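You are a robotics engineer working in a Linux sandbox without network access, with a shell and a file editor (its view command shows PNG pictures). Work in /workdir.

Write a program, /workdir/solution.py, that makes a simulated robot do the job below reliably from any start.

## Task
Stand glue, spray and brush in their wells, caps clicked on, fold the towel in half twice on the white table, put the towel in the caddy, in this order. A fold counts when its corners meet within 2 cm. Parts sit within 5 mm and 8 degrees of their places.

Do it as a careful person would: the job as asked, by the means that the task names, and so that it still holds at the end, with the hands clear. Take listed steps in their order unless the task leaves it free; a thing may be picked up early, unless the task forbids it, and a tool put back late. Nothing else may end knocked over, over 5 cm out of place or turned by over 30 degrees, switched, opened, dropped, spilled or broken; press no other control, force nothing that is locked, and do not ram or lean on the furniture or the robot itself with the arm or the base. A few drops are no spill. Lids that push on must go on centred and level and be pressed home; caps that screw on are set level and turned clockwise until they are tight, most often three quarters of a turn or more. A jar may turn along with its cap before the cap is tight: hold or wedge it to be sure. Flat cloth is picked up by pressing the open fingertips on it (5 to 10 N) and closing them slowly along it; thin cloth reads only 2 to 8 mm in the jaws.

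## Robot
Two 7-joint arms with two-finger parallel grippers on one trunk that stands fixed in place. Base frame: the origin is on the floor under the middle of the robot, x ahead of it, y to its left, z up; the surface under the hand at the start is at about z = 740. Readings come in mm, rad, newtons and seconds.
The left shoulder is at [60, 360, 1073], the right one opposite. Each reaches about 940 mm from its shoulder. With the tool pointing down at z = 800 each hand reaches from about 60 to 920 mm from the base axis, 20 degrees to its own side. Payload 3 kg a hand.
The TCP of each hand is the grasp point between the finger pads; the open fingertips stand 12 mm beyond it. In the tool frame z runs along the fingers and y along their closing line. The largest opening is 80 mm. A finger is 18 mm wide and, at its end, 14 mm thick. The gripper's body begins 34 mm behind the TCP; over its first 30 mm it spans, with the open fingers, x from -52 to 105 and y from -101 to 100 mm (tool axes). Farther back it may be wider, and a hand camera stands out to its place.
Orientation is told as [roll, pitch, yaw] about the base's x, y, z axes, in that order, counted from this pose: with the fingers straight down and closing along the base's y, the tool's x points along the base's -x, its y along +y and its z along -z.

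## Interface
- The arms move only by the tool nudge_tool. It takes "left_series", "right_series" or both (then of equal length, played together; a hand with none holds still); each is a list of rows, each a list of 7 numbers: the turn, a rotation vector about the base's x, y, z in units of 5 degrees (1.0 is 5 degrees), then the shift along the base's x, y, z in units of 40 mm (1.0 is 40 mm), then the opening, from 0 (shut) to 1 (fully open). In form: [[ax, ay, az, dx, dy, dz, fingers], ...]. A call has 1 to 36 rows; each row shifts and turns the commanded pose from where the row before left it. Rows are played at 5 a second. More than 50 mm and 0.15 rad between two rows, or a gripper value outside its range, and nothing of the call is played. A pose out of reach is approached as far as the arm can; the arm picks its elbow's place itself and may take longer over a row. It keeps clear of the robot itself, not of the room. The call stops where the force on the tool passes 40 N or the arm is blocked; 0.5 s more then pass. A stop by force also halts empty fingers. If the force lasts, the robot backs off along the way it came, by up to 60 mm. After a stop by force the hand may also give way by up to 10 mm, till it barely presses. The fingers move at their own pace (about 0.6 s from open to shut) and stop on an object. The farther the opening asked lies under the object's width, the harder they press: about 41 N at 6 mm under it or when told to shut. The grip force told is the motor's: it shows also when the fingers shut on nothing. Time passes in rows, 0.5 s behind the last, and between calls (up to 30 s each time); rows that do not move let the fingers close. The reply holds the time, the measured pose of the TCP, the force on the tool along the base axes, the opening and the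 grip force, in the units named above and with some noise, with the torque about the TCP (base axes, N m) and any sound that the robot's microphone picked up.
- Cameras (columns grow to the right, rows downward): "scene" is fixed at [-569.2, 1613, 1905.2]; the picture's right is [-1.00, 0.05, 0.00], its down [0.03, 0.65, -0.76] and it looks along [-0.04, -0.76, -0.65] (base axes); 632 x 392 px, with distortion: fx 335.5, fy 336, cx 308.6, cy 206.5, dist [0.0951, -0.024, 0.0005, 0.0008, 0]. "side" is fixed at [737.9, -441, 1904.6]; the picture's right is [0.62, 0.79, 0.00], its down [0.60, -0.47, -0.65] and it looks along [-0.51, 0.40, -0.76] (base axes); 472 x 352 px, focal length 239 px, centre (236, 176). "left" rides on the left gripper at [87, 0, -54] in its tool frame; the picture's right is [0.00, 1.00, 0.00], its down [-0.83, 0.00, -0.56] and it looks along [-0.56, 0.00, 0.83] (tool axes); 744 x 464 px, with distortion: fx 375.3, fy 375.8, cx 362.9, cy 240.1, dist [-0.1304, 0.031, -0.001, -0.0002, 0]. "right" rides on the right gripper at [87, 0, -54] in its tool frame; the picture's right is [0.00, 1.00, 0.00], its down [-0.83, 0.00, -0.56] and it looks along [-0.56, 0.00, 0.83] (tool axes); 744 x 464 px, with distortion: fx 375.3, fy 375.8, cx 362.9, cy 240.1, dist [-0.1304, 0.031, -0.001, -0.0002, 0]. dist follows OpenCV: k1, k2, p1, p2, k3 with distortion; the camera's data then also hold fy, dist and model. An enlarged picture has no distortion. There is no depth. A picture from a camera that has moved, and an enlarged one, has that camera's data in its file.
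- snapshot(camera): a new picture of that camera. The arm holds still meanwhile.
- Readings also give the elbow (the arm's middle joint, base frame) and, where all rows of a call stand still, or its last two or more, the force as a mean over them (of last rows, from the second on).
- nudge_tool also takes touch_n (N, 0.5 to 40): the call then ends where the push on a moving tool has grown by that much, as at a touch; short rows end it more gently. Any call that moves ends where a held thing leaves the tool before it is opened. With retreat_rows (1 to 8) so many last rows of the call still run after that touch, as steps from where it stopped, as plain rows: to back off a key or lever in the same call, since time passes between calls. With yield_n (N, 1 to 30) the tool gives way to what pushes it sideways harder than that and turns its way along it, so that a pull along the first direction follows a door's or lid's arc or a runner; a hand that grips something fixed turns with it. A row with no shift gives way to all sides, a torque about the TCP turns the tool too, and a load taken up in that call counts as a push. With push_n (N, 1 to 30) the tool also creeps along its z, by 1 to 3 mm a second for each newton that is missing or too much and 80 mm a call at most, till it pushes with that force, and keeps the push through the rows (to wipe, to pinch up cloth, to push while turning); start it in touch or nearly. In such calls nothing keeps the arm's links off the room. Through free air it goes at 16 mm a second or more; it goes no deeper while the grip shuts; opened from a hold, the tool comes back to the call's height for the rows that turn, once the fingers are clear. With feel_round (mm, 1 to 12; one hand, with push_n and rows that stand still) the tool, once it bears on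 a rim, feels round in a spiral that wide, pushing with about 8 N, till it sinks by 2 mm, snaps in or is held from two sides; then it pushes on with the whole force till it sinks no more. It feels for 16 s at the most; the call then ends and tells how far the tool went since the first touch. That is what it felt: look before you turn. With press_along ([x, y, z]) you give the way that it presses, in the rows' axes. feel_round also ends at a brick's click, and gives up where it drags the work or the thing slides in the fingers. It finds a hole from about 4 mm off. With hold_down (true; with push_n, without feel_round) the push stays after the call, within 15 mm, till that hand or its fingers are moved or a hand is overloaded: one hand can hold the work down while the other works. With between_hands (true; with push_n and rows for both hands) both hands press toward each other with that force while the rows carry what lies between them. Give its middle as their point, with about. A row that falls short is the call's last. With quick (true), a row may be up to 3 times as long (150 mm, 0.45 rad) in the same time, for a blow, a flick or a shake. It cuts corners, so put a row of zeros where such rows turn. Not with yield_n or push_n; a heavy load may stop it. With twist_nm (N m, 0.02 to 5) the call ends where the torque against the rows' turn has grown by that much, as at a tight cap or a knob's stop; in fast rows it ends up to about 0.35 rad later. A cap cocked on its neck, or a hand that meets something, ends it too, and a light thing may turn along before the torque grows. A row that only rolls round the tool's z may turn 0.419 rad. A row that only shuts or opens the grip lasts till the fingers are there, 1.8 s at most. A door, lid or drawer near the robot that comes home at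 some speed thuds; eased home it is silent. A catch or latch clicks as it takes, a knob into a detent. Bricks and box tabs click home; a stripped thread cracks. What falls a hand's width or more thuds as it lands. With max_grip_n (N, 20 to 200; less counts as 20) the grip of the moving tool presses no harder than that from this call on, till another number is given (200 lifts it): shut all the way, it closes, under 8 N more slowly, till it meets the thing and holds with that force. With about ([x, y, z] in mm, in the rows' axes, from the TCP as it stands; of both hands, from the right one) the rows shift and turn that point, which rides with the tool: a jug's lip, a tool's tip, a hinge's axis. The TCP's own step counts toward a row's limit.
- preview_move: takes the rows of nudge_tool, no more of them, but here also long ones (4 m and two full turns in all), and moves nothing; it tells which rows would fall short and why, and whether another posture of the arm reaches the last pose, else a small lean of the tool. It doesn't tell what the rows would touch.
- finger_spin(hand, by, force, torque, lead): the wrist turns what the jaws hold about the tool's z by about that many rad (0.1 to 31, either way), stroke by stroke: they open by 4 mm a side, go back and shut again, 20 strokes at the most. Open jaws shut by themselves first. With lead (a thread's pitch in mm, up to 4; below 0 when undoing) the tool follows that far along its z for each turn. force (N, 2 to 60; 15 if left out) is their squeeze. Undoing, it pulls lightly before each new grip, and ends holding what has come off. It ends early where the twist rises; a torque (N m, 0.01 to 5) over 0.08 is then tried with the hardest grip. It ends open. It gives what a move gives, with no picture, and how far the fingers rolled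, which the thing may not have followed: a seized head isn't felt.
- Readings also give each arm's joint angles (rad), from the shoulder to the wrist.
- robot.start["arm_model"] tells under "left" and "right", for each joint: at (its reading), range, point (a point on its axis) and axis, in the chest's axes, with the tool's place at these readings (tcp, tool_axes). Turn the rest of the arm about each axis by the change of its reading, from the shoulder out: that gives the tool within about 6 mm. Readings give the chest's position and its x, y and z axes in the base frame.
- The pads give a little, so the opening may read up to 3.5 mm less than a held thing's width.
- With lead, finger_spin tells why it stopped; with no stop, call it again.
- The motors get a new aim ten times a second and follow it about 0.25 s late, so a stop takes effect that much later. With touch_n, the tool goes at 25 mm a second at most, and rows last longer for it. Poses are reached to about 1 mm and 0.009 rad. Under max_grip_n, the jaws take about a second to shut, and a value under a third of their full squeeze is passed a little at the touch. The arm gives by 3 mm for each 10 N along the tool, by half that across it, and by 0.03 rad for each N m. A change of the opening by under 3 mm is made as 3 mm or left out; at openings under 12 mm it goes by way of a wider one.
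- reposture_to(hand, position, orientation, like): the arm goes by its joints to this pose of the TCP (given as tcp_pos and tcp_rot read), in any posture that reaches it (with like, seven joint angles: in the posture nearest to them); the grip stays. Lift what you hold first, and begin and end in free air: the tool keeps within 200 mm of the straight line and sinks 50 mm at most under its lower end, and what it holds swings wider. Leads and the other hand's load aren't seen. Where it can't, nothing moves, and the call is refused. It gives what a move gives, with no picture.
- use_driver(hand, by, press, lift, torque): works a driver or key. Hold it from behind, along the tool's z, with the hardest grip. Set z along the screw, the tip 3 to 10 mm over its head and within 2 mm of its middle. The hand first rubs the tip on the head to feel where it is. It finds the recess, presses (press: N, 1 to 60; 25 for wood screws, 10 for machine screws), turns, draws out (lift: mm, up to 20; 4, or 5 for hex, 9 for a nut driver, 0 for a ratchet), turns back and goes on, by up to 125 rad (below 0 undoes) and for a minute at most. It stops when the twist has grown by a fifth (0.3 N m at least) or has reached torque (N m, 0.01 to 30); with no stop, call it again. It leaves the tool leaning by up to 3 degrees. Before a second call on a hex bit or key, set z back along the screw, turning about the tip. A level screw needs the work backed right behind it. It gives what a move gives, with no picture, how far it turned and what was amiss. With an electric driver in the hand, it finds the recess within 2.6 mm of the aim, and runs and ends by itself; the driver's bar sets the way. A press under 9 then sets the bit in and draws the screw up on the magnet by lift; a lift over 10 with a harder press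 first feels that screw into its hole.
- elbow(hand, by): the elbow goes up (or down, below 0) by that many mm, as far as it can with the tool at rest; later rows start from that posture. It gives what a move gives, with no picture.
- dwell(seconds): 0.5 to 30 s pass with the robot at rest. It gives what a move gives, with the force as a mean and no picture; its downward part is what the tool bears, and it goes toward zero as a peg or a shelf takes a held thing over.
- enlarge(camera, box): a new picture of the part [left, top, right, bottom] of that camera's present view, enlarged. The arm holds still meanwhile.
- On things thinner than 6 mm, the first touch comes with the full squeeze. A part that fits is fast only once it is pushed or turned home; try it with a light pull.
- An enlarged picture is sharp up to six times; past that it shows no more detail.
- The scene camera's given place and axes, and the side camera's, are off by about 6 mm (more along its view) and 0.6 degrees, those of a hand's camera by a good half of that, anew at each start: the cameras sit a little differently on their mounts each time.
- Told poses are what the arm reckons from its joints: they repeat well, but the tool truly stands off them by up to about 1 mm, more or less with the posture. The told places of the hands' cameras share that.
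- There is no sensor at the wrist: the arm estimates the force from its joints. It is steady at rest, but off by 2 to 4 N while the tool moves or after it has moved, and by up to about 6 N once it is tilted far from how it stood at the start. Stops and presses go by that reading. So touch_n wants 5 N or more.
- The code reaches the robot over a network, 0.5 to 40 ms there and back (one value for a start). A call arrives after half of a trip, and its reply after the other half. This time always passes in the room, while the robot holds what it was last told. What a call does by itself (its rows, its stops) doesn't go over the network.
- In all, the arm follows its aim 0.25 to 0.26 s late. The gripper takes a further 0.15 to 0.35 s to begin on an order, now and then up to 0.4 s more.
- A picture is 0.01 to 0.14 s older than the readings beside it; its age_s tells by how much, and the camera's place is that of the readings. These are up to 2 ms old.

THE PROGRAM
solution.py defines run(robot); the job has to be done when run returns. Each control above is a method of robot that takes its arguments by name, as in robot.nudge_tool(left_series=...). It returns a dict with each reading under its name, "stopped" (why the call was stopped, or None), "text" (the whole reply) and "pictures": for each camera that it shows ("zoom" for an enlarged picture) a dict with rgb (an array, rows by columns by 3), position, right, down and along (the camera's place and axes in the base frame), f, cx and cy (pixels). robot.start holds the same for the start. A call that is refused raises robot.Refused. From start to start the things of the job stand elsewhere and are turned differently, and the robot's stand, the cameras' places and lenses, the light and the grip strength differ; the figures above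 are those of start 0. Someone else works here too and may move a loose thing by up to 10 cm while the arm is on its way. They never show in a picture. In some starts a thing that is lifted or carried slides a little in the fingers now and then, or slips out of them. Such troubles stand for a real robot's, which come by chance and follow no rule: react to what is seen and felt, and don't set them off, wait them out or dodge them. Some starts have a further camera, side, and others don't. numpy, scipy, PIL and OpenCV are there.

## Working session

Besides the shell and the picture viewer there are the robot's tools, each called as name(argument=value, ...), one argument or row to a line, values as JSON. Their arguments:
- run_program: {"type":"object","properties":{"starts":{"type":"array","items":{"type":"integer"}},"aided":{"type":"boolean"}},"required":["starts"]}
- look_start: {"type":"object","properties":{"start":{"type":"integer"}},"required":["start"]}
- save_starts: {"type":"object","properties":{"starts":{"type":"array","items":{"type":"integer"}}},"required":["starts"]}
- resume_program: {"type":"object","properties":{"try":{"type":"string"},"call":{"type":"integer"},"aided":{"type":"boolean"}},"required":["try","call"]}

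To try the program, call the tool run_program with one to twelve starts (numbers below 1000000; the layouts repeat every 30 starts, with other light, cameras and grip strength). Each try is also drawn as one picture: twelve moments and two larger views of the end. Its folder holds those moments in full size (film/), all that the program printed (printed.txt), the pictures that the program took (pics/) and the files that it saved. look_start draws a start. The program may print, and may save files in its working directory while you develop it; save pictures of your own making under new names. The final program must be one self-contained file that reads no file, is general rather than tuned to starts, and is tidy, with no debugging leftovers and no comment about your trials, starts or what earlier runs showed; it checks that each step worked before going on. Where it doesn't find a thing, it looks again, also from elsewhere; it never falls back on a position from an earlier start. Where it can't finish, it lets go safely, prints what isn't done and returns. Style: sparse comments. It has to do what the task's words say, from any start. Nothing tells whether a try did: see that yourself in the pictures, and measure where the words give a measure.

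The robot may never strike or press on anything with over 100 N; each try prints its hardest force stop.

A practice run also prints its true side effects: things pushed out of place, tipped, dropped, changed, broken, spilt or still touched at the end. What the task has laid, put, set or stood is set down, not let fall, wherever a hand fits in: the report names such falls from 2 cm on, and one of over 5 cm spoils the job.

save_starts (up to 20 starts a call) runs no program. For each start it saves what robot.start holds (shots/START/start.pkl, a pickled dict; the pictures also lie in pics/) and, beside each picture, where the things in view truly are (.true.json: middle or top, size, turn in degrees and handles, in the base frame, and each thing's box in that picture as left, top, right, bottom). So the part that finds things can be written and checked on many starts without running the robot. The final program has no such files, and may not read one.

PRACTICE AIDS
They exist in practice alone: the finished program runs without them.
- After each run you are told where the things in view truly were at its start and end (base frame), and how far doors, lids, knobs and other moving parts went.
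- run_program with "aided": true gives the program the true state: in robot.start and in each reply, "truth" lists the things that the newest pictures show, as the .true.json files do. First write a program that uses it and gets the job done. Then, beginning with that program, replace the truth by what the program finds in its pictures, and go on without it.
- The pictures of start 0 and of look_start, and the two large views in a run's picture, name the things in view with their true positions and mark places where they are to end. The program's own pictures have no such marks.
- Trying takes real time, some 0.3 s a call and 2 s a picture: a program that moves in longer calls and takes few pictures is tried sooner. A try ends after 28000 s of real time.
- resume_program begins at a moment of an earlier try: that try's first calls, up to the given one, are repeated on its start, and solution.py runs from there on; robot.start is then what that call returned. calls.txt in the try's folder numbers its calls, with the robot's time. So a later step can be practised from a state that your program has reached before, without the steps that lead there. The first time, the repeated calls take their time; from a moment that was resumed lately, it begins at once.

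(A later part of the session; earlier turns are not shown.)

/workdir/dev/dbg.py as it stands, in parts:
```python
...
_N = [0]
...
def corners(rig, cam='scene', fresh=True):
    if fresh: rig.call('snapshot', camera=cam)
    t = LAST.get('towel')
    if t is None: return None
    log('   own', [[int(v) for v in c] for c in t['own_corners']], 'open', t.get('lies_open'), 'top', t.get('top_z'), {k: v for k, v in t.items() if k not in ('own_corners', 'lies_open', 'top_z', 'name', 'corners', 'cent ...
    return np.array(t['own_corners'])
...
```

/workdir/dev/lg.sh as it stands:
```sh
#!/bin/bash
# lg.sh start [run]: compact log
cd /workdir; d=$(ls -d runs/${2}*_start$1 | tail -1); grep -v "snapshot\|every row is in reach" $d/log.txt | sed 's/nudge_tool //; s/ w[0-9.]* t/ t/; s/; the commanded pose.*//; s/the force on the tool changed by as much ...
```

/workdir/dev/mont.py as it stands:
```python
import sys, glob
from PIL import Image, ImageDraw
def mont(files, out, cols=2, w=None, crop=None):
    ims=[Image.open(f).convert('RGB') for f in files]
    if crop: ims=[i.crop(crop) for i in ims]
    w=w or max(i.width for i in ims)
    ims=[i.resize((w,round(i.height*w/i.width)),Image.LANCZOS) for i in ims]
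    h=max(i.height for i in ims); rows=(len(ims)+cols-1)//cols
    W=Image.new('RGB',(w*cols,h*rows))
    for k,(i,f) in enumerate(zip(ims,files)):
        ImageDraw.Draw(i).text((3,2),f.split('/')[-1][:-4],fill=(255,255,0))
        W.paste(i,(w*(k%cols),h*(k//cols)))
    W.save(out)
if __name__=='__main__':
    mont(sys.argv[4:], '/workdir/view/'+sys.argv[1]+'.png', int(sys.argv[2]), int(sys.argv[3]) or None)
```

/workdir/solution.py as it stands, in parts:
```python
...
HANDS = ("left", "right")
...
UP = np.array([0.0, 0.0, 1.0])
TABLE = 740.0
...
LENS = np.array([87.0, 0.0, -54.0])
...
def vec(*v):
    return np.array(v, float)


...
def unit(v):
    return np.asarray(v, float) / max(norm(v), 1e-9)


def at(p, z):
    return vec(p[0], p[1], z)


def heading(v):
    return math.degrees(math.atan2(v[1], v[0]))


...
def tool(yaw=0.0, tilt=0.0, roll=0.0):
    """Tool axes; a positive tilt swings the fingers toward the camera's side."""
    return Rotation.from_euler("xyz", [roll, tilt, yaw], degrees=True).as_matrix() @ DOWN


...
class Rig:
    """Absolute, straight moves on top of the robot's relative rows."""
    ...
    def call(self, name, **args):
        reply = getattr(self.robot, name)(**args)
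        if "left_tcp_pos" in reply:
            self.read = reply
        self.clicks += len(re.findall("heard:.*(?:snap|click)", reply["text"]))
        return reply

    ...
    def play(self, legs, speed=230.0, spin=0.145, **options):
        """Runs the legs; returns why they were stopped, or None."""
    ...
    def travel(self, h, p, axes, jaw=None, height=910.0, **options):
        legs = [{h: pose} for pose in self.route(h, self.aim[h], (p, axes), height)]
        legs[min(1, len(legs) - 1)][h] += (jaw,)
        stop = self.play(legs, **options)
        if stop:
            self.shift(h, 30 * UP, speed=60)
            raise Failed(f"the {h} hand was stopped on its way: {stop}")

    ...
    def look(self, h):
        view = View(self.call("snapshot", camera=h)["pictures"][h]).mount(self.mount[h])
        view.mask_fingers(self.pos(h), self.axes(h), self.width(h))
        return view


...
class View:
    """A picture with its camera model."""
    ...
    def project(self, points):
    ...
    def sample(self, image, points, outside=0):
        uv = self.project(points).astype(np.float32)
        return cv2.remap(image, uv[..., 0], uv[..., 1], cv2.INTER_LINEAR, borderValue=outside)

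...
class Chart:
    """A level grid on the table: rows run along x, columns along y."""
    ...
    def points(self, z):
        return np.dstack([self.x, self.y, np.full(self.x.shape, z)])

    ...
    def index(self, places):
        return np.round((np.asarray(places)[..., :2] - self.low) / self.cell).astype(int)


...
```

View /workdir/view/a.png

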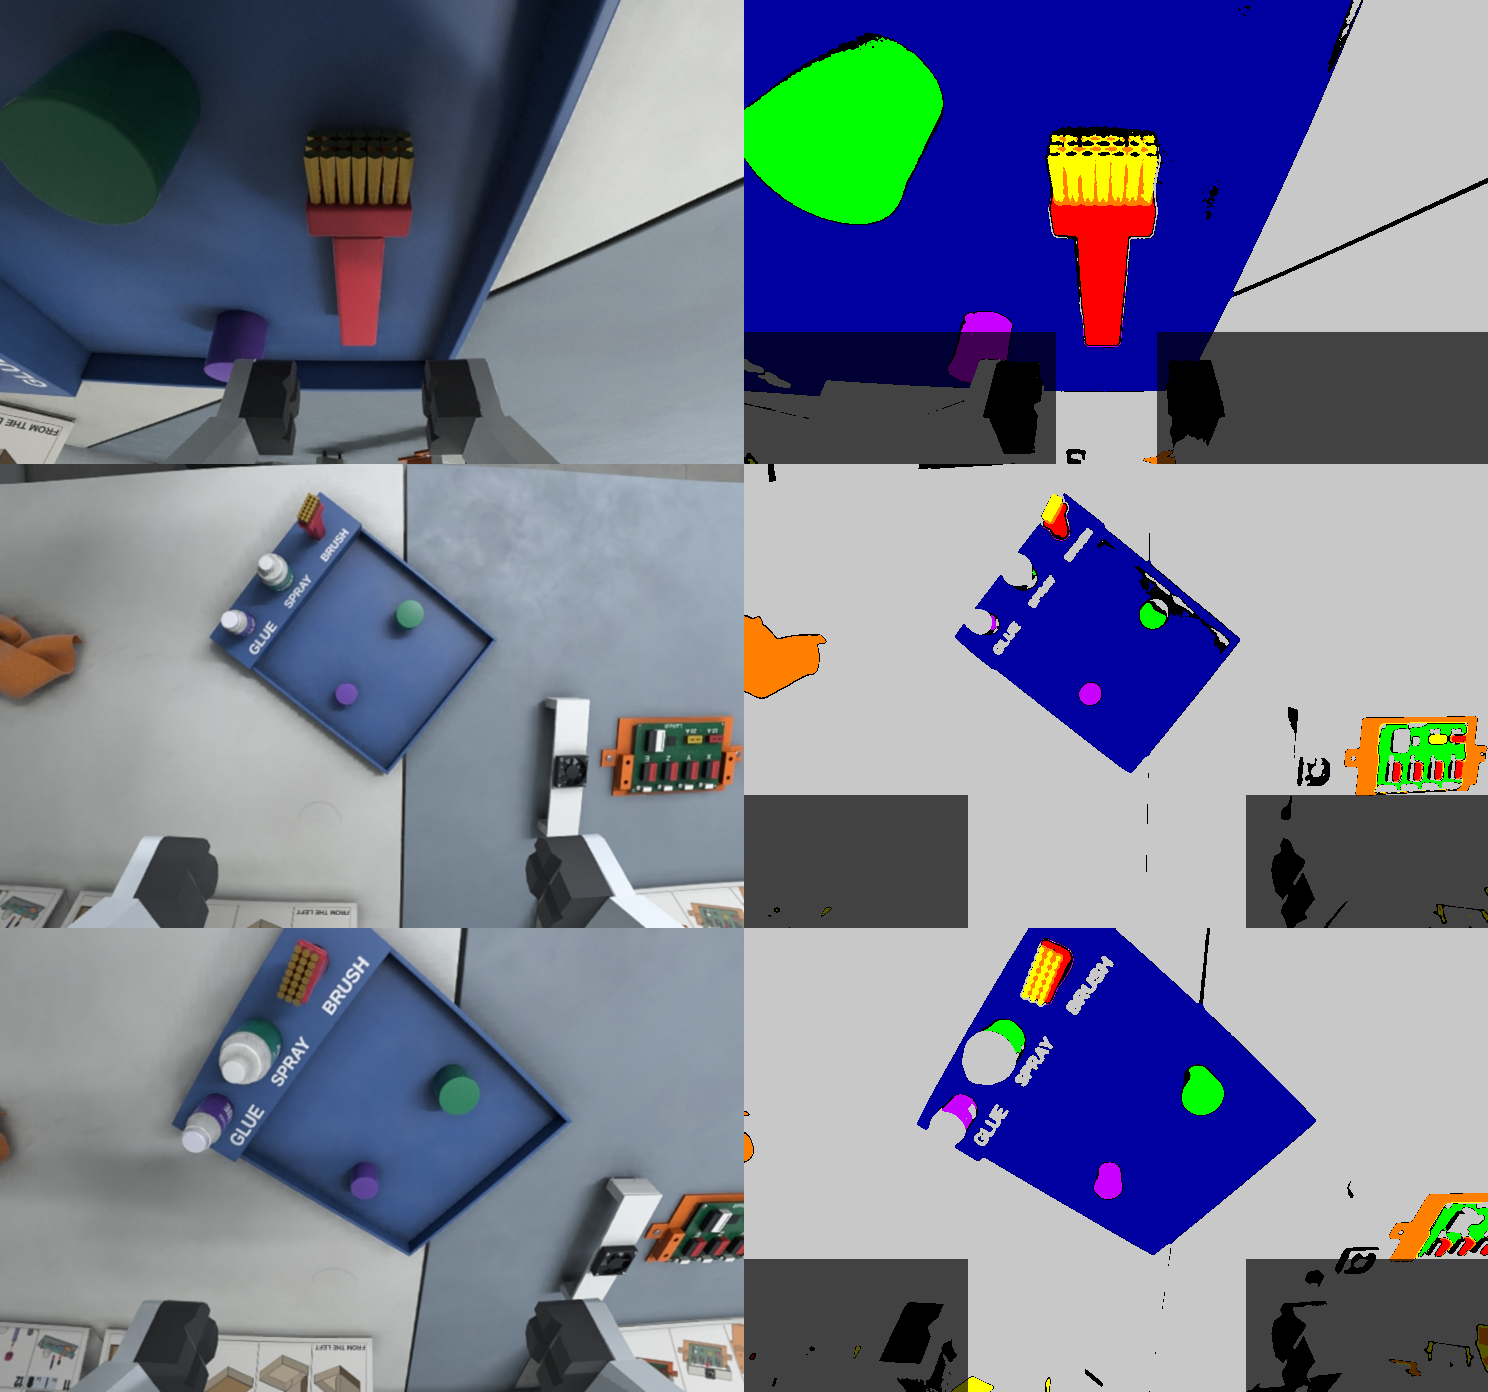

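```bash
cd /workdir; W=200 dev/lg.sh 11 018 | grep -A14 "===" | sed -n '1,75p' | grep -v "stowed?\|found"; W=200 dev/lg.sh 14 018 | grep -A11 "===  spray$" | head -12
```

```text
===  glue
  plan left [-52.   0.   0.] [-54.   0.   0.]
#14 t21.0 | L [541.1, 217.2, 861.6] r[0, 0, -52] F[0.9, -1.2, 1.6] w45.0 g0
  pre glue [0.  0.9 0. ] 0.88
#16 t22.1 | L [541.1, 218.3, 846.2] r[0, 0, -52] F[1.0, -1.8, 2.5] w45.0 g0
#17 t24.5 | L [540.3, 218.8, 798.4] r[0, 0, -52] F[1.5, -0.2, 3.0] w45.0 g0
#18 t26.1 | L [540.3, 218.9, 798.4] r[0, 0, -52] F[1.8, 0.1, 3.1] w25.2 g24
#20 t28.9 | L [433.3, 336.3, 853.4] r[0, 0, -54] F[2.3, -3.2, 1.6] w25.2 g25
  gauge [-1.   2.2  2.8] 0.4 0.95
NOTE slid [-1.  2.  3.] 0
  well 28 28 [ 0.2 -0.6  0. ]
#22 t30.2 | L [434.1, 335.1, 840.3] r[0, -1, -54] F[1.5, -1.5, 2.6] w25.2 g25
#23 t31.0 | L [433.4, 334.4, 833.1] r[0, -1, -54] F[0.5, -1.1, 2.7] w25.2 g25
#24 t31.8 | L [433.2, 334.6, 826.6] r[0, -1, -54] F[-1.1, -1.6, 3.2] w25.2 g25
  off [-0.2  0.  30.9] 0.2
--
===  spray
  plan left [-37.   0.   0.] [-25.   0.   0.]
#35 t50.0 | L [420.1, 247.1, 874.2] r[0, 0, -38] F[1.0, -1.9, 2.1] w52.0 g0
  pre spray [ 1.2 -0.3  0. ] 0.84
#37 t51.0 | L [421.6, 246.8, 858.3] r[0, 0, -38] F[0.4, -1.6, 1.2] w52.0 g0
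#38 t53.5 | L [421.9, 246.3, 810.5] r[0, 0, -38] F[-0.3, -2.2, 2.2] w52.0 g0
#39 t55.1 | L [421.4, 246.7, 809.4] r[0, 0, -38] F[-0.1, -2.2, 2.7] w32.3 g25
#41 t56.8 | L [443.1, 266.3, 864.1] r[0, 0, -34] F[1.1, -3.8, 0.6] w0.0 g18 !!  5 (left hand): the held thing left the tool
#42 t57.9 | L [442.8, 266.8, 894.0] r[0, 0, -34] F[-0.5, -1.8, 0.4] w0.0 g17
TROUBLE the left hand was stopped on its way:  5 (left hand): the held thing left the tool
#43 t59.0 | L [442.8, 266.8, 894.1] r[0, 0, -34] F[-0.4, -2.0, 0.4] w25.0 g0
#44 t59.9 | L [442.7, 266.6, 910.2] r[0, 0, -34] F[0.9, -1.3, -1.3] w25.0 g0
#45 t61.5 | L [414.3, 218.7, 1011.5] r[0, 0, 0] F[0.7, -2.0, 1.5] w79.9 g0
#47 t64.1 | L [460.9, 277.9, 1011.0] r[0, 0, -75] F[-0.8, -2.6, 1.0] w79.9 g0
--
===  spray
  plan left [-37.   0.   0.] [-25.   0.   0.]
#49 t67.5 | L [419.9, 247.6, 874.0] r[0, 0, -37] F[1.4, -0.7, 2.3] w51.9 g0
  pre spray [ 0.6 -0.7  0. ] 0.84
#51 t68.6 | L [420.6, 247.3, 857.9] r[0, 0, -37] F[-0.1, -1.1, 3.7] w51.9 g0
#52 t71.0 | L [420.4, 247.1, 810.2] r[0, 0, -37] F[0.4, -1.1, 1.3] w51.9 g0
#53 t72.8 | L [420.4, 247.2, 810.3] r[0, 0, -37] F[0.7, -0.9, 1.6] w32.1 g24
#55 t75.2 | L [501.8, 318.4, 863.9] r[0, 0, -26] F[-0.1, -2.1, 1.1] w32.1 g25
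  gauge [-1.8  1.4  2.8] 0.5 0.88
NOTE slid [-2.  1.  3.] 0
  well 24 24 [-0.5  0.4  0. ]
#57 t76.5 | L [501.5, 318.0, 852.9] r[0, -1, -26] F[0.1, -0.8, 1.6] w32.1 g25
#58 t77.3 | L [500.6, 317.7, 845.3] r[0, -1, -26] F[0.5, -1.3, 1.3] w32.1 g25
#59 t78.1 | L [501.1, 318.3, 838.5] r[0, -1, -26] F[1.6, -1.1, 0.6] w32.1 g25
  off [ 0.2  0.4 31. ] 0.1
--
===  brush
  plan left [-195.  -15.    0.] [63. 75.  0.]
#68 t93.3 | L [461.6, 111.5, 808.9] r[0, -15, 165] F[-0.2, -1.4, 0.7] w33.1 g0
  pre brush [-0.6  0.1  0. ] 0.86
#70 t94.4 | L [461.7, 111.4, 785.7] r[0, -15, 166] F[0.9, 0.0, 2.1] w33.1 g0
#71 t95.9 | L [461.9, 114.1, 759.8] r[0, -15, 166] F[1.2, -1.9, 2.0] w33.1 g0
#72 t97.1 | L [462.0, 114.1, 760.0] r[0, -15, 166] F[1.5, -1.0, 2.3] w15.4 g25
#74 t103.3 | L [549.1, 219.2, 861.4] r[-1, 27, -74] F[0.8, -3.1, 0.9] w15.4 g25
#75 t109.0 | L [647.8, 339.1, 861.9] r[0, 75, 63] F[-0.5, -1.4, 1.5] w8.2 g0
TROUBLE the brush slipped out
#77 t110.2 | L [647.7, 339.1, 861.8] r[0, 75, 64] F[0.4, -1.8, 2.0] w33.0 g0
#78 t111.3 | L [647.7, 339.1, 908.5] r[0, 75, 64] F[0.9, -0.9, -0.1] w33.0 g0
#79 t114.3 | L [413.2, 217.9, 1010.9] r[0, 0, 0] F[3.1, 0.1, -0.1] w80.0 g0
#81 t116.9 | L [458.9, 276.6, 1011.0] r[0, 0, -75] F[0.0, -2.5, 1.4] w80.0 g0
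--
===  brush
TROUBLE no way to take the brush to its place
#83 t118.2 | L [459.0, 277.1, 1010.7] r[0, 0, -75] F[-0.6, -3.1, 1.0] w80.0 g0
#84 t118.9 | L [459.0, 277.1, 1010.7] r[0, 0, -75] F[-0.5, -3.1, 1.1] w80.0 g0
#85 t121.5 | L [414.2, 217.8, 1010.9] r[0, 0, 0] F[1.9, -0.9, 1.8] w80.0 g0
#87 t124.1 | L [460.0, 276.7, 1010.8] r[0, 0, -75] F[0.7, -2.3, 1.1] w80.0 g0
===  spray
  plan left [-46.   0.   0.] [-55.   0.   0.]
#33 t44.3 | L [555.3, 114.8, 875.8] r[0, 0, -46] F[-0.8, -0.8, -0.6] w51.9 g0
  pre spray [ 0.4 -0.1  0. ] 0.82
#35 t45.3 | L [556.6, 114.3, 859.7] r[0, 0, -46] F[-0.4, -0.1, 0.3] w51.9 g0
#36 t47.8 | L [555.7, 114.8, 810.0] r[0, 0, -46] F[0.5, -0.3, -1.9] w51.9 g0
#37 t49.5 | L [555.6, 115.1, 809.8] r[0, 0, -46] F[0.6, -0.2, -2.3] w32.2 g25
#39 t50.9 | L [548.2, 124.5, 865.5] r[0, 0, -47] F[-0.9, 0.4, -1.2] w0.0 g20 !!  4 (left hand): the held thing left the tool
#40 t52.0 | L [548.1, 125.4, 895.1] r[0, 0, -47] F[-0.7, 1.3, -1.2] w0.0 g19
TROUBLE the left hand was stopped on its way:  4 (left hand): the held thing left the tool
#41 t53.1 | L [548.0, 125.4, 895.1] r[0, 0, -47] F[-0.8, 1.4, -1.3] w24.9 g0
#42 t53.8 | L [548.1, 125.4, 909.9] r[0, 0, -47] F[-0.5, 0.7, -1.5] w24.9 g0
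```

```bash
cd /workdir; W=330 dev/lg.sh 8 018 | grep -B7 -A8 -m1 "===  brush"; W=330 dev/lg.sh 11 018 | grep -B5 -A8 "===  brush" | tail -32 | head -16;  W=330 dev/lg.sh 7 018 | grep -B5 -A8 "===  brush" | tail -32 | head -16
```

```text
#50 t64.7 | L [614.1, 124.2, 1011.6] r[0, 0, -75] F[1.4, -0.2, 0.6] w79.9 g0
  stowed? glue [ 0.35  0.76 -0.55]
  stowed? spray [ 0.35  0.78 -0.55]
  stowed? brush [ 0.35 -1.  ]
  found brush (array([629.7, -39.7, 751.6]), 90)
  found glue cap (array([569.7,  19. , 757.4]), 0)
  found spray cap (array([692.4,  19.5, 760. ]), 0)
===  brush
#51 preview_move w1.7 left hand would fall short: row 9, 10, 11, 12 (row 9: the arm is stretched; short by 22.0 mm and 0.436 rad; another posture of the arm reaches the last pose)
#51 preview_move w1.6 left hand would fall short: row 9 (row 9: the arm is stretched; short by 56.0 mm and 0.0 rad; no clear posture reaches the last pose from here; it does with the tool turned by [0.017, -0.14, -0.506] rad about the base axes)
#51 preview_move w2.9 left hand would fall short: row 9, 10, 11, 12 (row 9: the arm is stretched; short by 18.0 mm and 0.349 rad; no clear posture reaches the last pose from here; it does with the tool turned by [-0.105, -0.087, 0.506] rad about the base axes)
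#51 preview_move w2.7 left hand would fall short: row 9, 10, 11, 12, 13 (row 9: the arm is stretched; short by 3.0 mm and 0.07 rad; another posture of the arm reaches the last pose)
#51 preview_move w2.1 left hand would fall short: row 8, 9 (row 8: the arm is stretched; short by 23.0 mm and 0.279 rad; no clear posture reaches the last pose from here; it does with the tool turned by [-0.297, -0.227, -0.367] rad about the base axes)
#51 preview_move w2.3 left hand would fall short: row 9, 10, 11, 12 (row 9: the arm is stretched; short by 14.0 mm and 0.244 rad; no clear posture reaches the last pose from here)
#51 preview_move w2.9 left hand would fall short: row 9, 10, 11, 12, 13 (row 9: the arm is stretched; short by 5.0 mm and 0.105 rad; another posture of the arm reaches the last pose)
#51 preview_move w2.3 left hand would fall short: row 9, 10 (row 9: the arm is stretched; short by 40.0 mm and 0.506 rad; no clear posture reaches the last pose from here)
#70 t94.4 | L [461.7, 111.4, 785.7] r[0, -15, 166] F[0.9, 0.0, 2.1] w33.1 g0
#71 t95.9 | L [461.9, 114.1, 759.8] r[0, -15, 166] F[1.2, -1.9, 2.0] w33.1 g0
#72 t97.1 | L [462.0, 114.1, 760.0] r[0, -15, 166] F[1.5, -1.0, 2.3] w15.4 g25
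#74 t103.3 | L [549.1, 219.2, 861.4] r[-1, 27, -74] F[0.8, -3.1, 0.9] w15.4 g25
#75 t109.0 | L [647.8, 339.1, 861.9] r[0, 75, 63] F[-0.5, -1.4, 1.5] w8.2 g0
--
  stowed? spray [ 0.35  0.73 -0.53]
  stowed? brush [ 0.35 -0.88]
  found brush (array([642.7, 275. , 747.6]), 90)
  found glue cap (array([405.9, 187.2, 757.4]), 0)
  found spray cap (array([526.3, 157.1, 760. ]), 0)
===  brush
TROUBLE no way to take the brush to its place
#83 t118.2 | L [459.0, 277.1, 1010.7] r[0, 0, -75] F[-0.6, -3.1, 1.0] w80.0 g0
#84 t118.9 | L [459.0, 277.1, 1010.7] r[0, 0, -75] F[-0.5, -3.1, 1.1] w80.0 g0
#85 t121.5 | L [414.2, 217.8, 1010.9] r[0, 0, 0] F[1.9, -0.9, 1.8] w80.0 g0
#54 t71.9 | L [477.2, 346.6, 786.5] r[0, -15, -16] F[-3.2, 0.7, 1.1] w33.8 g0
#55 t73.4 | L [476.9, 345.9, 759.1] r[0, -15, -16] F[-0.7, 0.6, 1.7] w33.8 g0
#56 t74.5 | L [476.9, 345.8, 759.1] r[0, -15, -16] F[-0.5, 0.3, 1.8] w15.4 g36
#58 t80.7 | L [287.1, 119.0, 861.5] r[0, 75, -113] F[0.8, 2.1, 1.1] w15.4 g36
  gauge [2.1 5.5 2.9] 5.0 0.51
--
  stowed? spray [ 0.35  0.64 -0.52]
  stowed? brush [ 0.35 -1.  ]
  found brush (array([421.7, 218.7, 751.6]), 90)
  found glue cap (array([530.9, 272.2, 757.4]), 0)
  found spray cap (array([412.7, 304. , 760. ]), 0)
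===  brush
TROUBLE no way to take the brush to its place
#73 t115.0 | L [444.7, 304.7, 1009.3] r[0, 0, -75] F[-1.9, -0.7, 0.7] w80.0 g0
#74 t115.8 | L [444.7, 304.7, 1009.2] r[0, 0, -75] F[-1.7, -0.8, 0.9] w80.0 g0
#75 t118.3 | L [398.5, 245.6, 1009.3] r[0, 0, 0] F[-0.8, 1.9, 2.0] w80.0 g0
```

```bash
cd /workdir; python3 dev/mont.py a 3 600 $(ls runs/018_start8/pics/*left.png | tail -1) $(ls runs/018_start11/pics/*left.png | tail -1) $(ls runs/018_start7/pics/*left.png | tail -1) runs/018_start6/dbg_*hover.jpg; ls runs/018_start6; python3 - <<'E'
import pickle
s=pickle.load(open('/workdir/shots/0/start.pkl','rb'))
import json
print(json.dumps(s['arm_model']['left']))
E
```

```text
calls.txt
dbg_021_hover.jpg
dbg_040_hover.jpg
dbg_059_hover.jpg
dbg_064_stuck.jpg
film
film.png
log.txt
pics
printed.txt
solution.py
{"at": [0.07453, -0.03526, 0.12531, 2.33438, 0.00733, 0.84107, 0.19548], "range": [[-2.86234, 2.86234], [-1.72788, 1.72788], [-2.86234, 2.86234], [0.10472, 3.03687], [-2.86234, 2.86234], [-0.57596, 3.12414], [-3.64774, 2.07694]], "point": [[60.0, 360.0, 0.0], [60.0, 360.0, 0.0], [48.9, 360.8, 315.8], [129.7, 344.5, 318.7], [464.5, 277.5, 124.5], [464.5, 277.5, 124.5], [550.9, 260.4, 17.6]], "axis": [[0.0, 0.0, -1.0], [0.0745, 0.9972, 0.0], [0.0351, -0.0026, -0.9994], [0.1984, 0.9801, 0.0044], [-0.7318, 0.1452, 0.6659], [0.1936, 0.9811, -0.0011], [-0.0008, 0.0012, 1.0]], "slides": [false, false, false, false, false, false, false], "tcp": [551.0, 260.2, -82.4], "tool_axes": [[-1.0, -0.0006, -0.0008], [-0.0006, 1.0, -0.0012], [0.0008, -0.0012, -1.0]]}
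```

View /workdir/view/a.png

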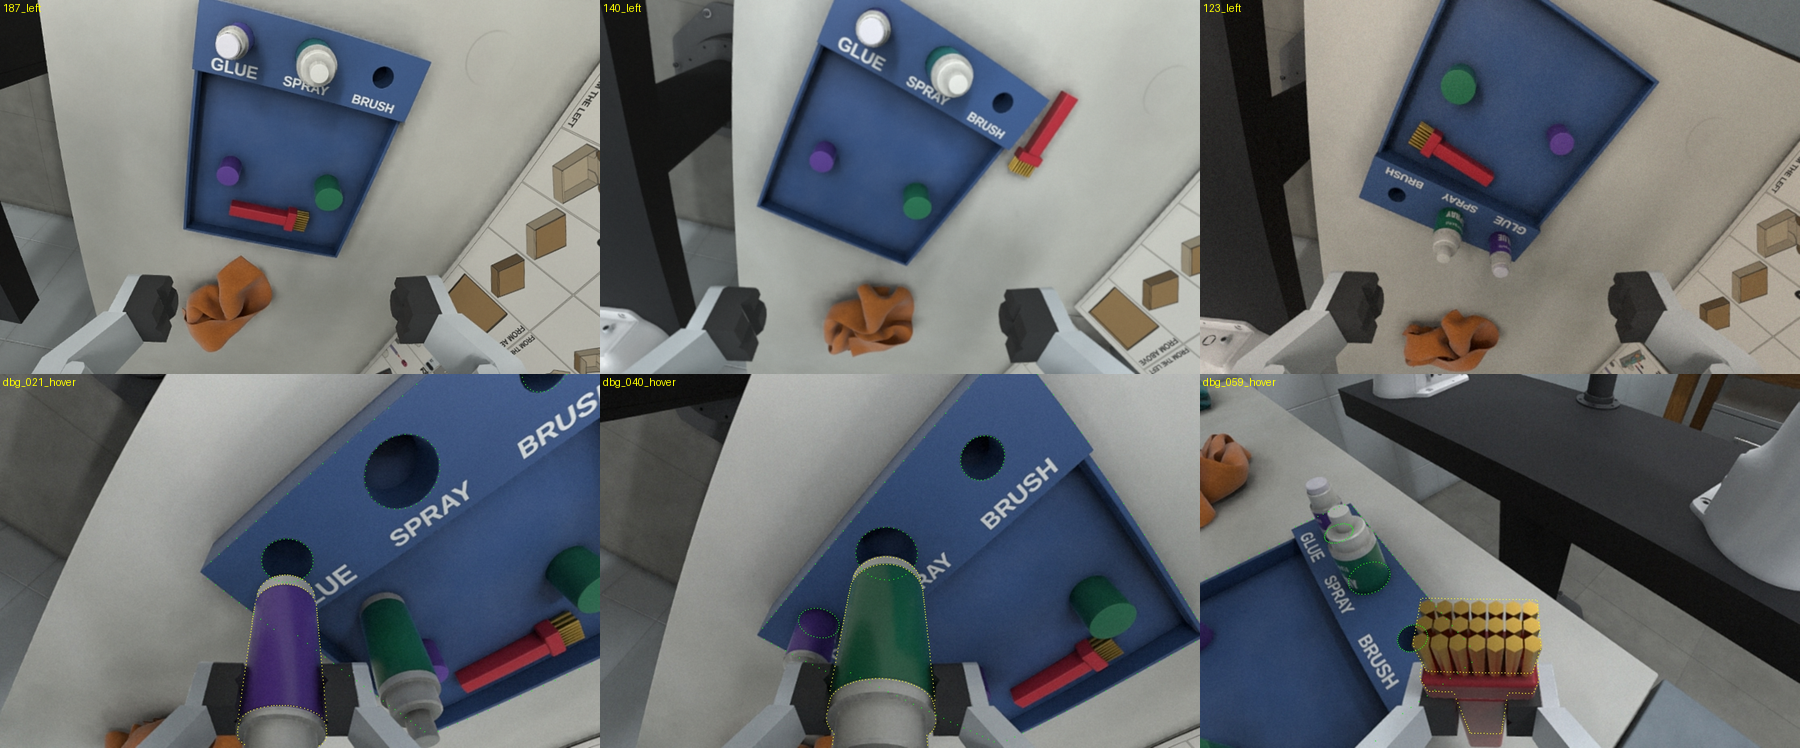

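```bash
cd /workdir; for s in 0 1 2 5 7 9 12 15; do ls runs/011_start$s/top_* | wc -l; done; python3 dev/mont.py a 8 240 $(for s in 0 1 2 5 7 9 12 15; do f=($(ls runs/011_start$s/top_*)); for k in 0 1 2 3 4 5 6 7; do echo ${f[$k]:-${f[-1]}}; done; done)
```

```text
5
8
8
8
8
8
8
8
```

View /workdir/view/a.png

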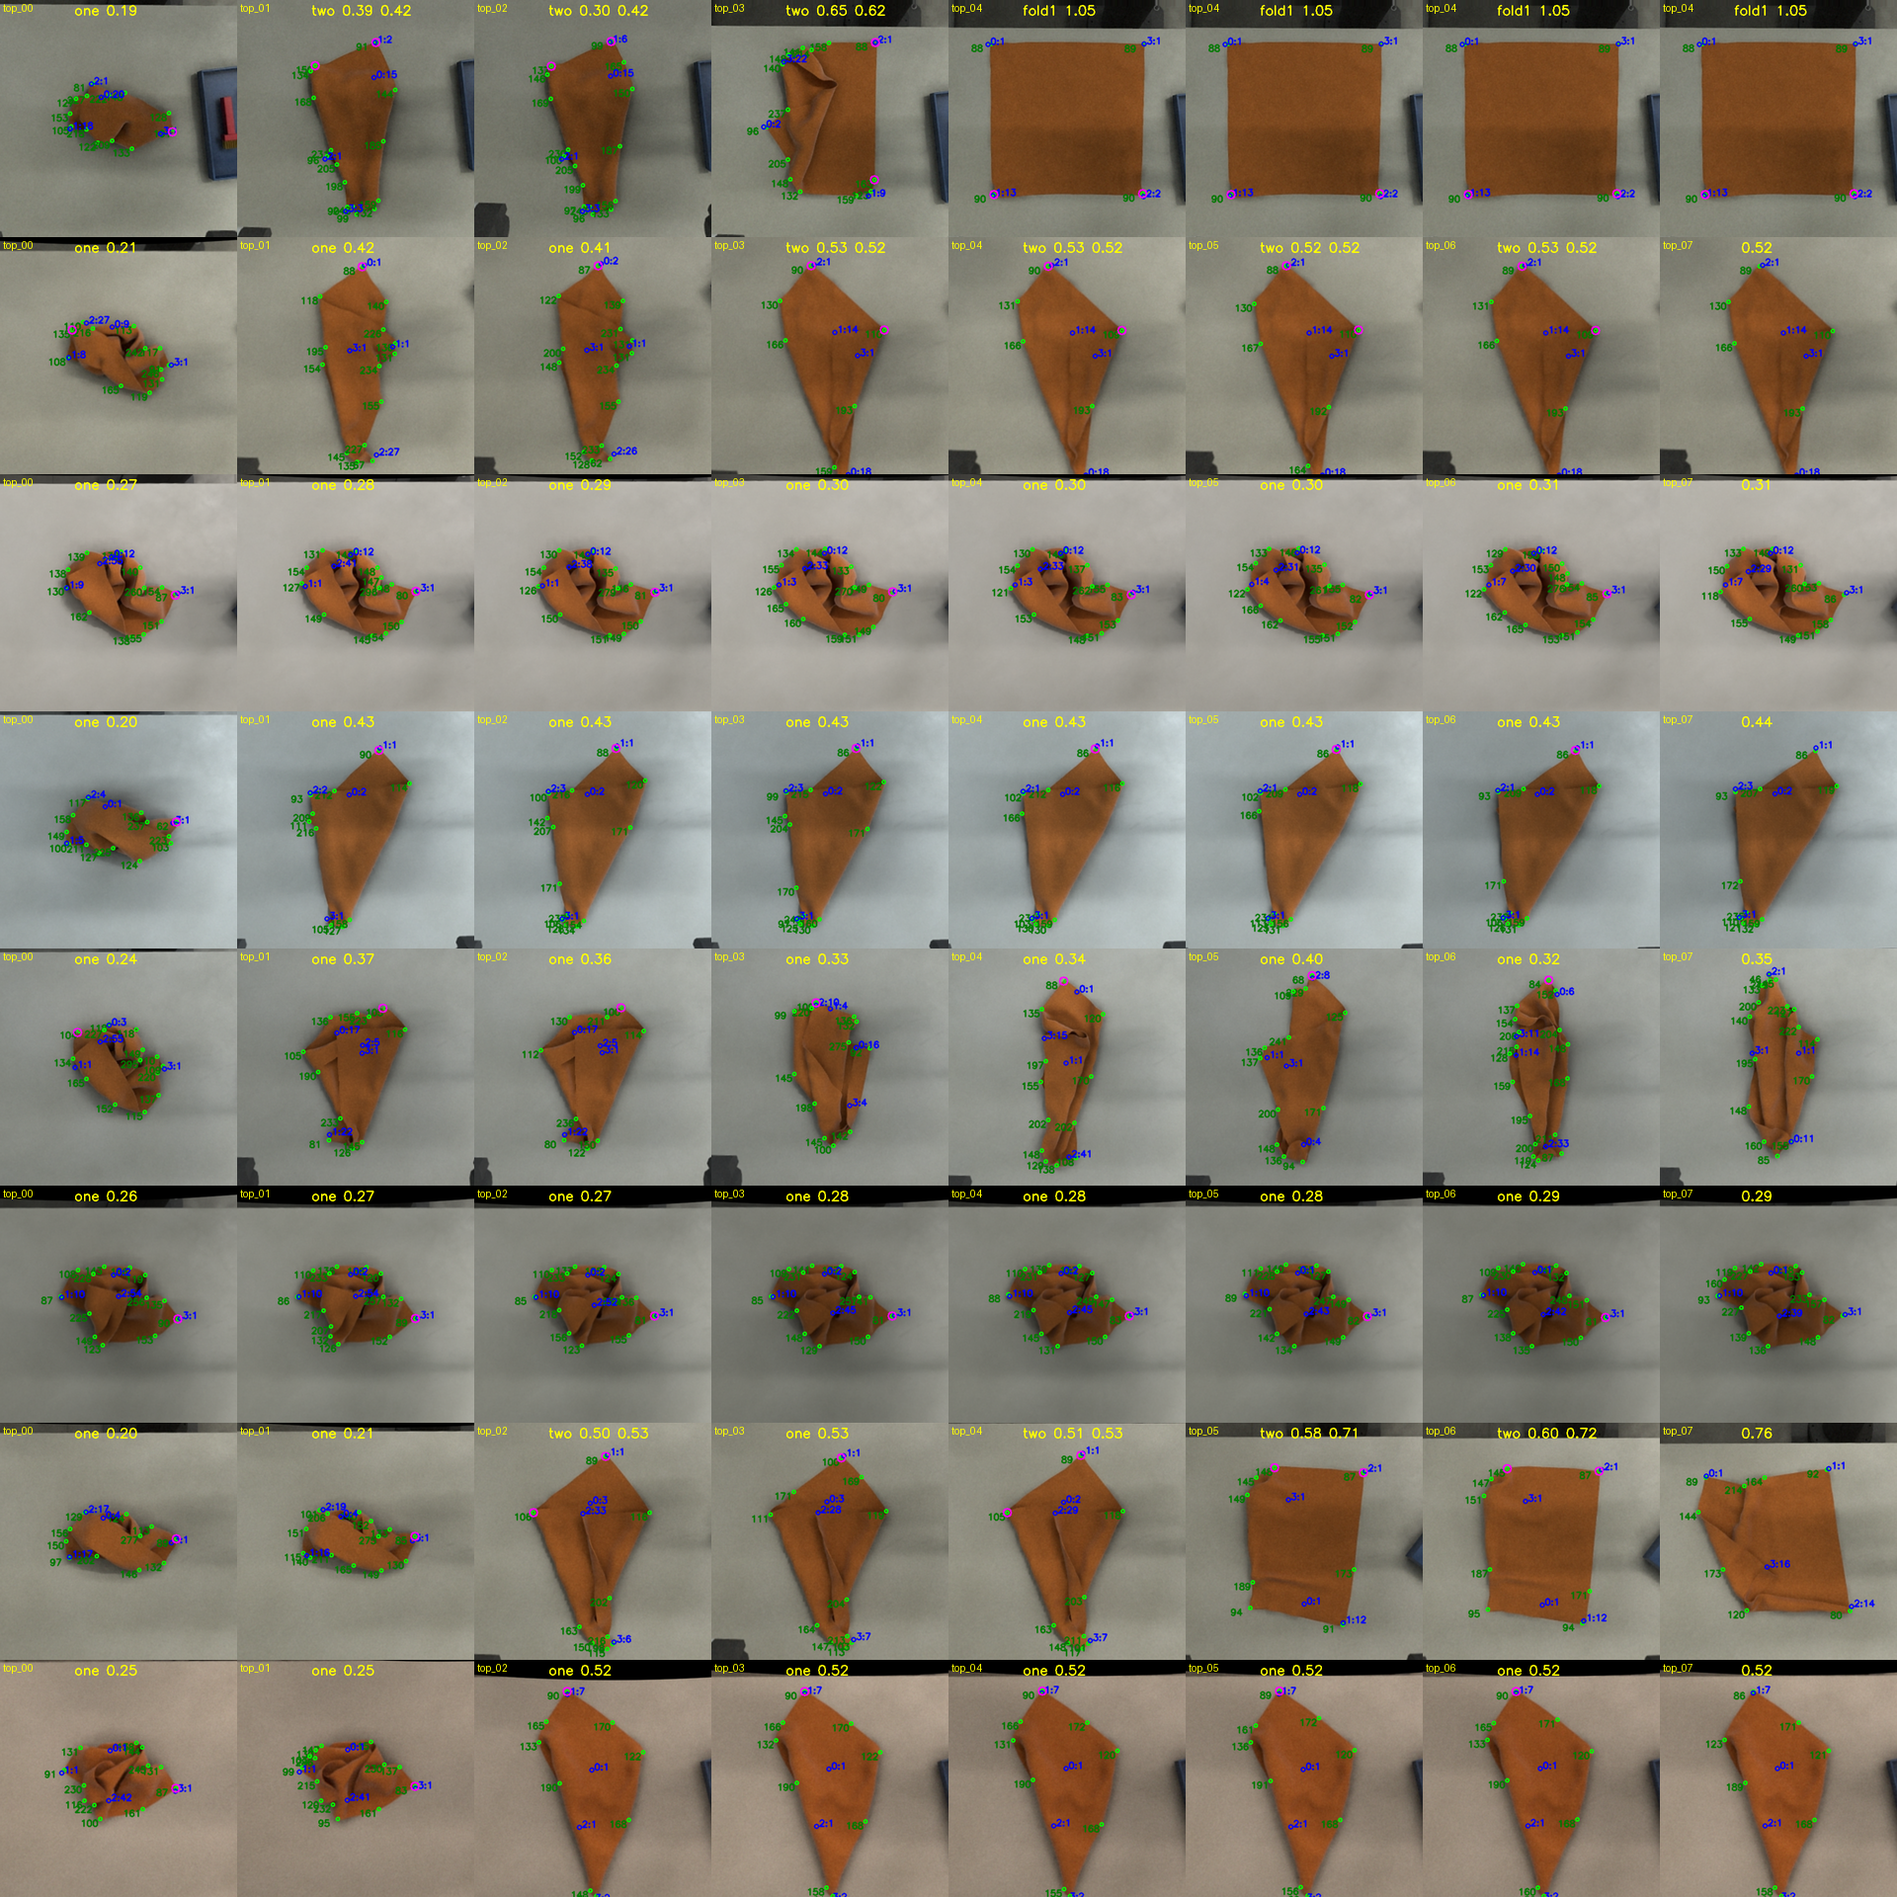

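```bash
cd /workdir; cat > dev/tw.py <<'E'
K=[0]
def top(g, h, p, note='', height=400, yaw=0):
    R = tool(yaw, 25)
    g.travel(h, at(p, TABLE + height) - R @ LENS, R, 80, height=860)
    v = g.look(h)
    ch = Chart(vec(p[0] - 200, p[1] - 200), vec(p[0] + 200, p[1] + 200), 0.8)
    im = v.sample(v.rgb, ch.points(743)).copy()
    c = corners(g, h, False)
    for k, q in enumerate(c):
        i = ch.index(q); cv2.circle(im, (int(i[1]), int(i[0])), 4, (0, 0, 255), 1); cv2.putText(im, '%d:%d' % (k, q[2] - 740), (int(i[1]) + 5, int(i[0]) + 12 * (k % 2)), 0, 0.5, (0, 0, 255), 1)
    cv2.putText(im, note, (150, 30), 0, 0.7, (255, 255, 0), 2)
    cv2.imwrite('top_%02d.png' % K[0], im[..., ::-1]); K[0] += 1
    return c
def pic(g, h, note=''):
    v = g.look(h); cv2.imwrite('pic_%03d_%s.png' % (_N[0], note), v.rgb[..., ::-1]); return corners(g, h, False)
def zoom(g, cam, p, size, note=''):
    v = View(g.robot.start['pictures'][cam]) if cam in g.robot.start.get('pictures', {}) else View(g.call('snapshot', camera=cam)['pictures'][cam])
    u = v.project(p); r = g.call('enlarge', camera=cam, box=[int(u[0] - size), int(u[1] - size * .7), int(u[0] + size), int(u[1] + size * .7)])
    cv2.imwrite('pic_%03d_%s.png' % (_N[0], note), r['pictures']['zoom']['rgb'][..., ::-1])
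def pinch(g, grabs, jaw=30, z=751.3, steps=3):
    g.play([{h: (at(p, 800), R, jaw) for h, (p, R) in grabs.items()}, {h: (at(p, z + 11),) for h, (p, R) in grabs.items()}, {**{h: (at(p, z),) for h, (p, R) in grabs.items()}, 'speed': 30}])
    g.play([{**{h: (None, None, 0) for h in grabs}, 'rows': steps, 'slow': True}])
    g.play([{h: (g.aim[h][0] + 3 * UP, None, 0) for h in grabs}, {**{h: () for h in grabs}, 'rows': 2}])
E
cat > dev/e14.py <<'E'
def run(robot):
    g = Rig(robot)
    c = corners(g, 'right')
    far = c[np.argsort(-c[:, 0])[:2]]; far = far[np.argsort(-far[:, 1])]
    near = c[np.argsort(c[:, 0])[:2]]; near = near[np.argsort(-near[:, 1])]
    u = unit(at(far[0] - far[1], 0)); back = unit(at(near.mean(0) - far.mean(0), 0))
    R = {'left': tool(heading(u) - 180), 'right': tool(heading(u))}
    S = {'left': far[0] - 14 * u + 11 * back, 'right': far[1] + 14 * u + 11 * back}
    E = {'left': near[0] - 14 * u - 11 * back, 'right': near[1] + 14 * u - 11 * back}
    g.play([{h: (at(S[h], 900), R[h], 30) for h in HANDS}])
    pinch(g, {h: (S[h], R[h]) for h in HANDS})
    pic(g, 'left', 'grip'); pic(g, 'right', 'grip')
    def leg(f): return {h: (at(S[h] + f * (E[h] - S[h]), 758 + 100 * math.sin(math.pi * f) ** 0.8),) for h in HANDS}
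    g.play([leg(f) for f in (0.05, 0.15, 0.3, 0.5)], speed=150)
    pic(g, 'left', 'mid')
    g.play([leg(f) for f in (0.7, 0.85, 0.95, 0.9999)], speed=150)
    pic(g, 'left', 'end'); pic(g, 'right', 'end')
    g.play([{h: (None, None, 40) for h in HANDS}])
    pic(g, 'left', 'open')
    g.play([{h: (at(g.aim[h][0], 860),) for h in HANDS}])
    g.travel('left', vec(400, 250, 1000), tool(-90))
    top(g, 'right', near.mean(0) - 75 * back, 'fold1')
E
cat > dev/mk.sh <<'E'
#!/bin/bash
cd /workdir; cat src/*.py dev/dbg.py $(for n in "$@"; do echo dev/$n.py; done) > solution.py; python3 -c "import ast;ast.parse(open('solution.py').read())"
E
dev/mk.sh tw e14
```

```text
(no output)
```

resume_program(
  try="runs/011_start0",
  call=42,
  aided=true,
)

```text
start 0: the program ran to its end; ended at 119 s after 18 calls; force stops 0; side effects: none; picture: runs/019_start0/film.png
truly, at the start (base frame, mm): glue stick middle [535.0, 191.0, 786.0], turned 7.0 degrees; bed spray middle [413.0, 177.0, 792.0], turned 7.0 degrees; nozzle brush middle [487.0, 67.0, 752.0], turned 97.0 degrees; glue cap middle [421.0, 117.0, 757.0], turned 7.0 degrees; spray cap middle [542.0, 132.0, 760.0], turned 7.0 degrees; towel middle [480.0, -156.0, 765.0], its own corners [[434.0, -187.0, 760.0], [498.0, -250.0, 758.0], [407.0, -207.0, 741.0], [508.0, -67.0, 741.0]], 18% lying open; white table top [646.0, -183.0, 740.0], turned -90.0 degrees; caddy top [480.0, 129.0, 744.0], turned 7.0 degrees; caddy middle [476.0, 159.0, 756.0], turned 7.0 degrees; box leaflet middle [935.0, 157.0, 873.0], turned -90.0 degrees; fan carrier middle [636.0, 639.0, 764.0], turned 0.0 degrees
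truly, at the end (base frame, mm): glue stick middle [535.0, 191.0, 786.0], turned 7.0 degrees; bed spray middle [413.0, 177.0, 792.0], turned 7.0 degrees; nozzle brush middle [487.0, 67.0, 752.0], turned 97.0 degrees; glue cap middle [421.0, 117.0, 757.0], turned 7.0 degrees; spray cap middle [542.0, 132.0, 760.0], turned 7.0 degrees; towel middle [347.0, -217.0, 743.0], its own corners [[299.0, -374.0, 741.0], [286.0, -376.0, 762.0], [244.0, -73.0, 746.0], [284.0, -57.0, 741.0]], 54% lying open; white table top [646.0, -183.0, 740.0], turned -90.0 degrees; caddy top [480.0, 129.0, 744.0], turned 7.0 degrees; caddy middle [476.0, 159.0, 756.0], turned 7.0 degrees; folded teal t-shirt middle [469.0, -637.0, 750.0], turned -91.0 degrees; folded teal t-shirt middle [461.0, -641.0, 771.0], turned -89.0 degrees
```

```bash
cd /workdir; W=260 dev/lg.sh 0; python3 dev/mont.py a 3 600 runs/019_start0/pic_* runs/019_start0/top_*
```

```text
   own [[279, -367, 741], [585, -357, 753], [587, -52, 742], [278, -51, 741]] open 0.99 top 753.0 {}
#2 t94.3 | L [575.9, -66.5, 899.6] r[0, 0, -90] F[1.0, 0.7, -0.5] w29.4 g0 | R [573.5, -342.4, 900.0] r[0, 0, 90] F[1.3, 2.6, 0.7] w29.4 g0
#3 t96.0 | L [575.6, -66.8, 753.4] r[0, 0, -90] F[0.1, -2.3, 4.1] w29.4 g0 | R [574.2, -342.9, 753.2] r[0, 0, 89] F[0.4, -0.4, 6.1] w29.7 g1
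#4 t102.5 | L [575.7, -66.5, 753.5] r[0, 0, -91] F[-0.1, -2.3, 3.5] w2.5 g12 | R [574.4, -342.5, 753.2] r[0, 0, 89] F[0.9, -0.3, 5.5] w2.8 g4
#5 t104.2 | L [575.5, -66.1, 754.2] r[0, 0, -91] F[0.0, -1.8, -0.2] w2.5 g13 | R [573.7, -342.1, 753.9] r[0, 0, 89] F[1.0, 0.9, 1.2] w2.0 g41
   own [[292, -370, 741], [589, -353, 741], [576, -60, 752], [288, -54, 741]] open 0.93 top 755.0 {}
   own [[292, -370, 741], [589, -353, 741], [576, -60, 752], [288, -54, 741]] open 0.93 top 755.0 {}
#8 t106.8 | L [431.3, -66.1, 857.5] r[0, 0, -91] F[0.2, -4.1, -0.6] w2.5 g12 | R [431.0, -346.5, 856.5] r[0, 0, 90] F[1.7, 3.9, -0.5] w2.2 g41
   own [[292, -370, 741], [441, -356, 828], [432, -60, 856], [288, -54, 741]] open 0.55 top 857.0 {}
#10 t112.0 | L [288.3, -65.8, 758.1] r[0, 0, -90] F[0.9, -6.0, -0.1] w2.5 g13 | R [289.2, -350.9, 758.1] r[0, 0, 89] F[3.0, 4.0, 0.9] w2.2 g41
   own [[287, -369, 741], [312, -360, 746], [289, -61, 756], [287, -53, 741]] open 0.46 top 758.0 {}
   own [[287, -369, 741], [312, -360, 745], [289, -61, 756], [287, -53, 741]] open 0.46 top 758.0 {}
#13 t113.8 | L [288.1, -65.6, 758.4] r[0, 0, -90] F[0.0, -2.0, 0.3] w39.5 g0 | R [288.7, -351.4, 757.7] r[0, 0, 89] F[2.0, -1.0, 1.0] w40.0 g0
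   own [[301, -371, 741], [331, -355, 745], [260, -75, 768], [284, -57, 741]] open 0.48 top 768.0 {}
#15 t115.5 | L [288.5, -64.3, 825.1] r[0, 0, -90] F[1.3, -0.8, -1.2] w39.5 g0 | R [290.2, -352.7, 792.2] r[0, 0, 89] F[2.0, 1.7, -1.9] w40.0 g0 !! right hand out of reach, approached as far as the arm can: row 2 (row 2: joint 4 at its end (1 is at the shoulder
#16 t118.0 | L [399.1, 250.1, 965.8] r[0, 0, -90] F[0.2, -1.8, -0.7] w39.5 g0
#17 t118.8 | R [291.1, -352.2, 793.6] r[0, 0, 89] F[1.2, 0.6, -0.1] w40.0 g0 !! right hand out of reach, approached as far as the arm can: row 1 (row 1: joint 4 at its end (1 is at the shoulder); short by 33.0 mm and 0.0 rad)
   own [[299, -374, 741], [286, -376, 762], [244, -73, 746], [284, -57, 741]] open 0.54 top 762.0 {}
```

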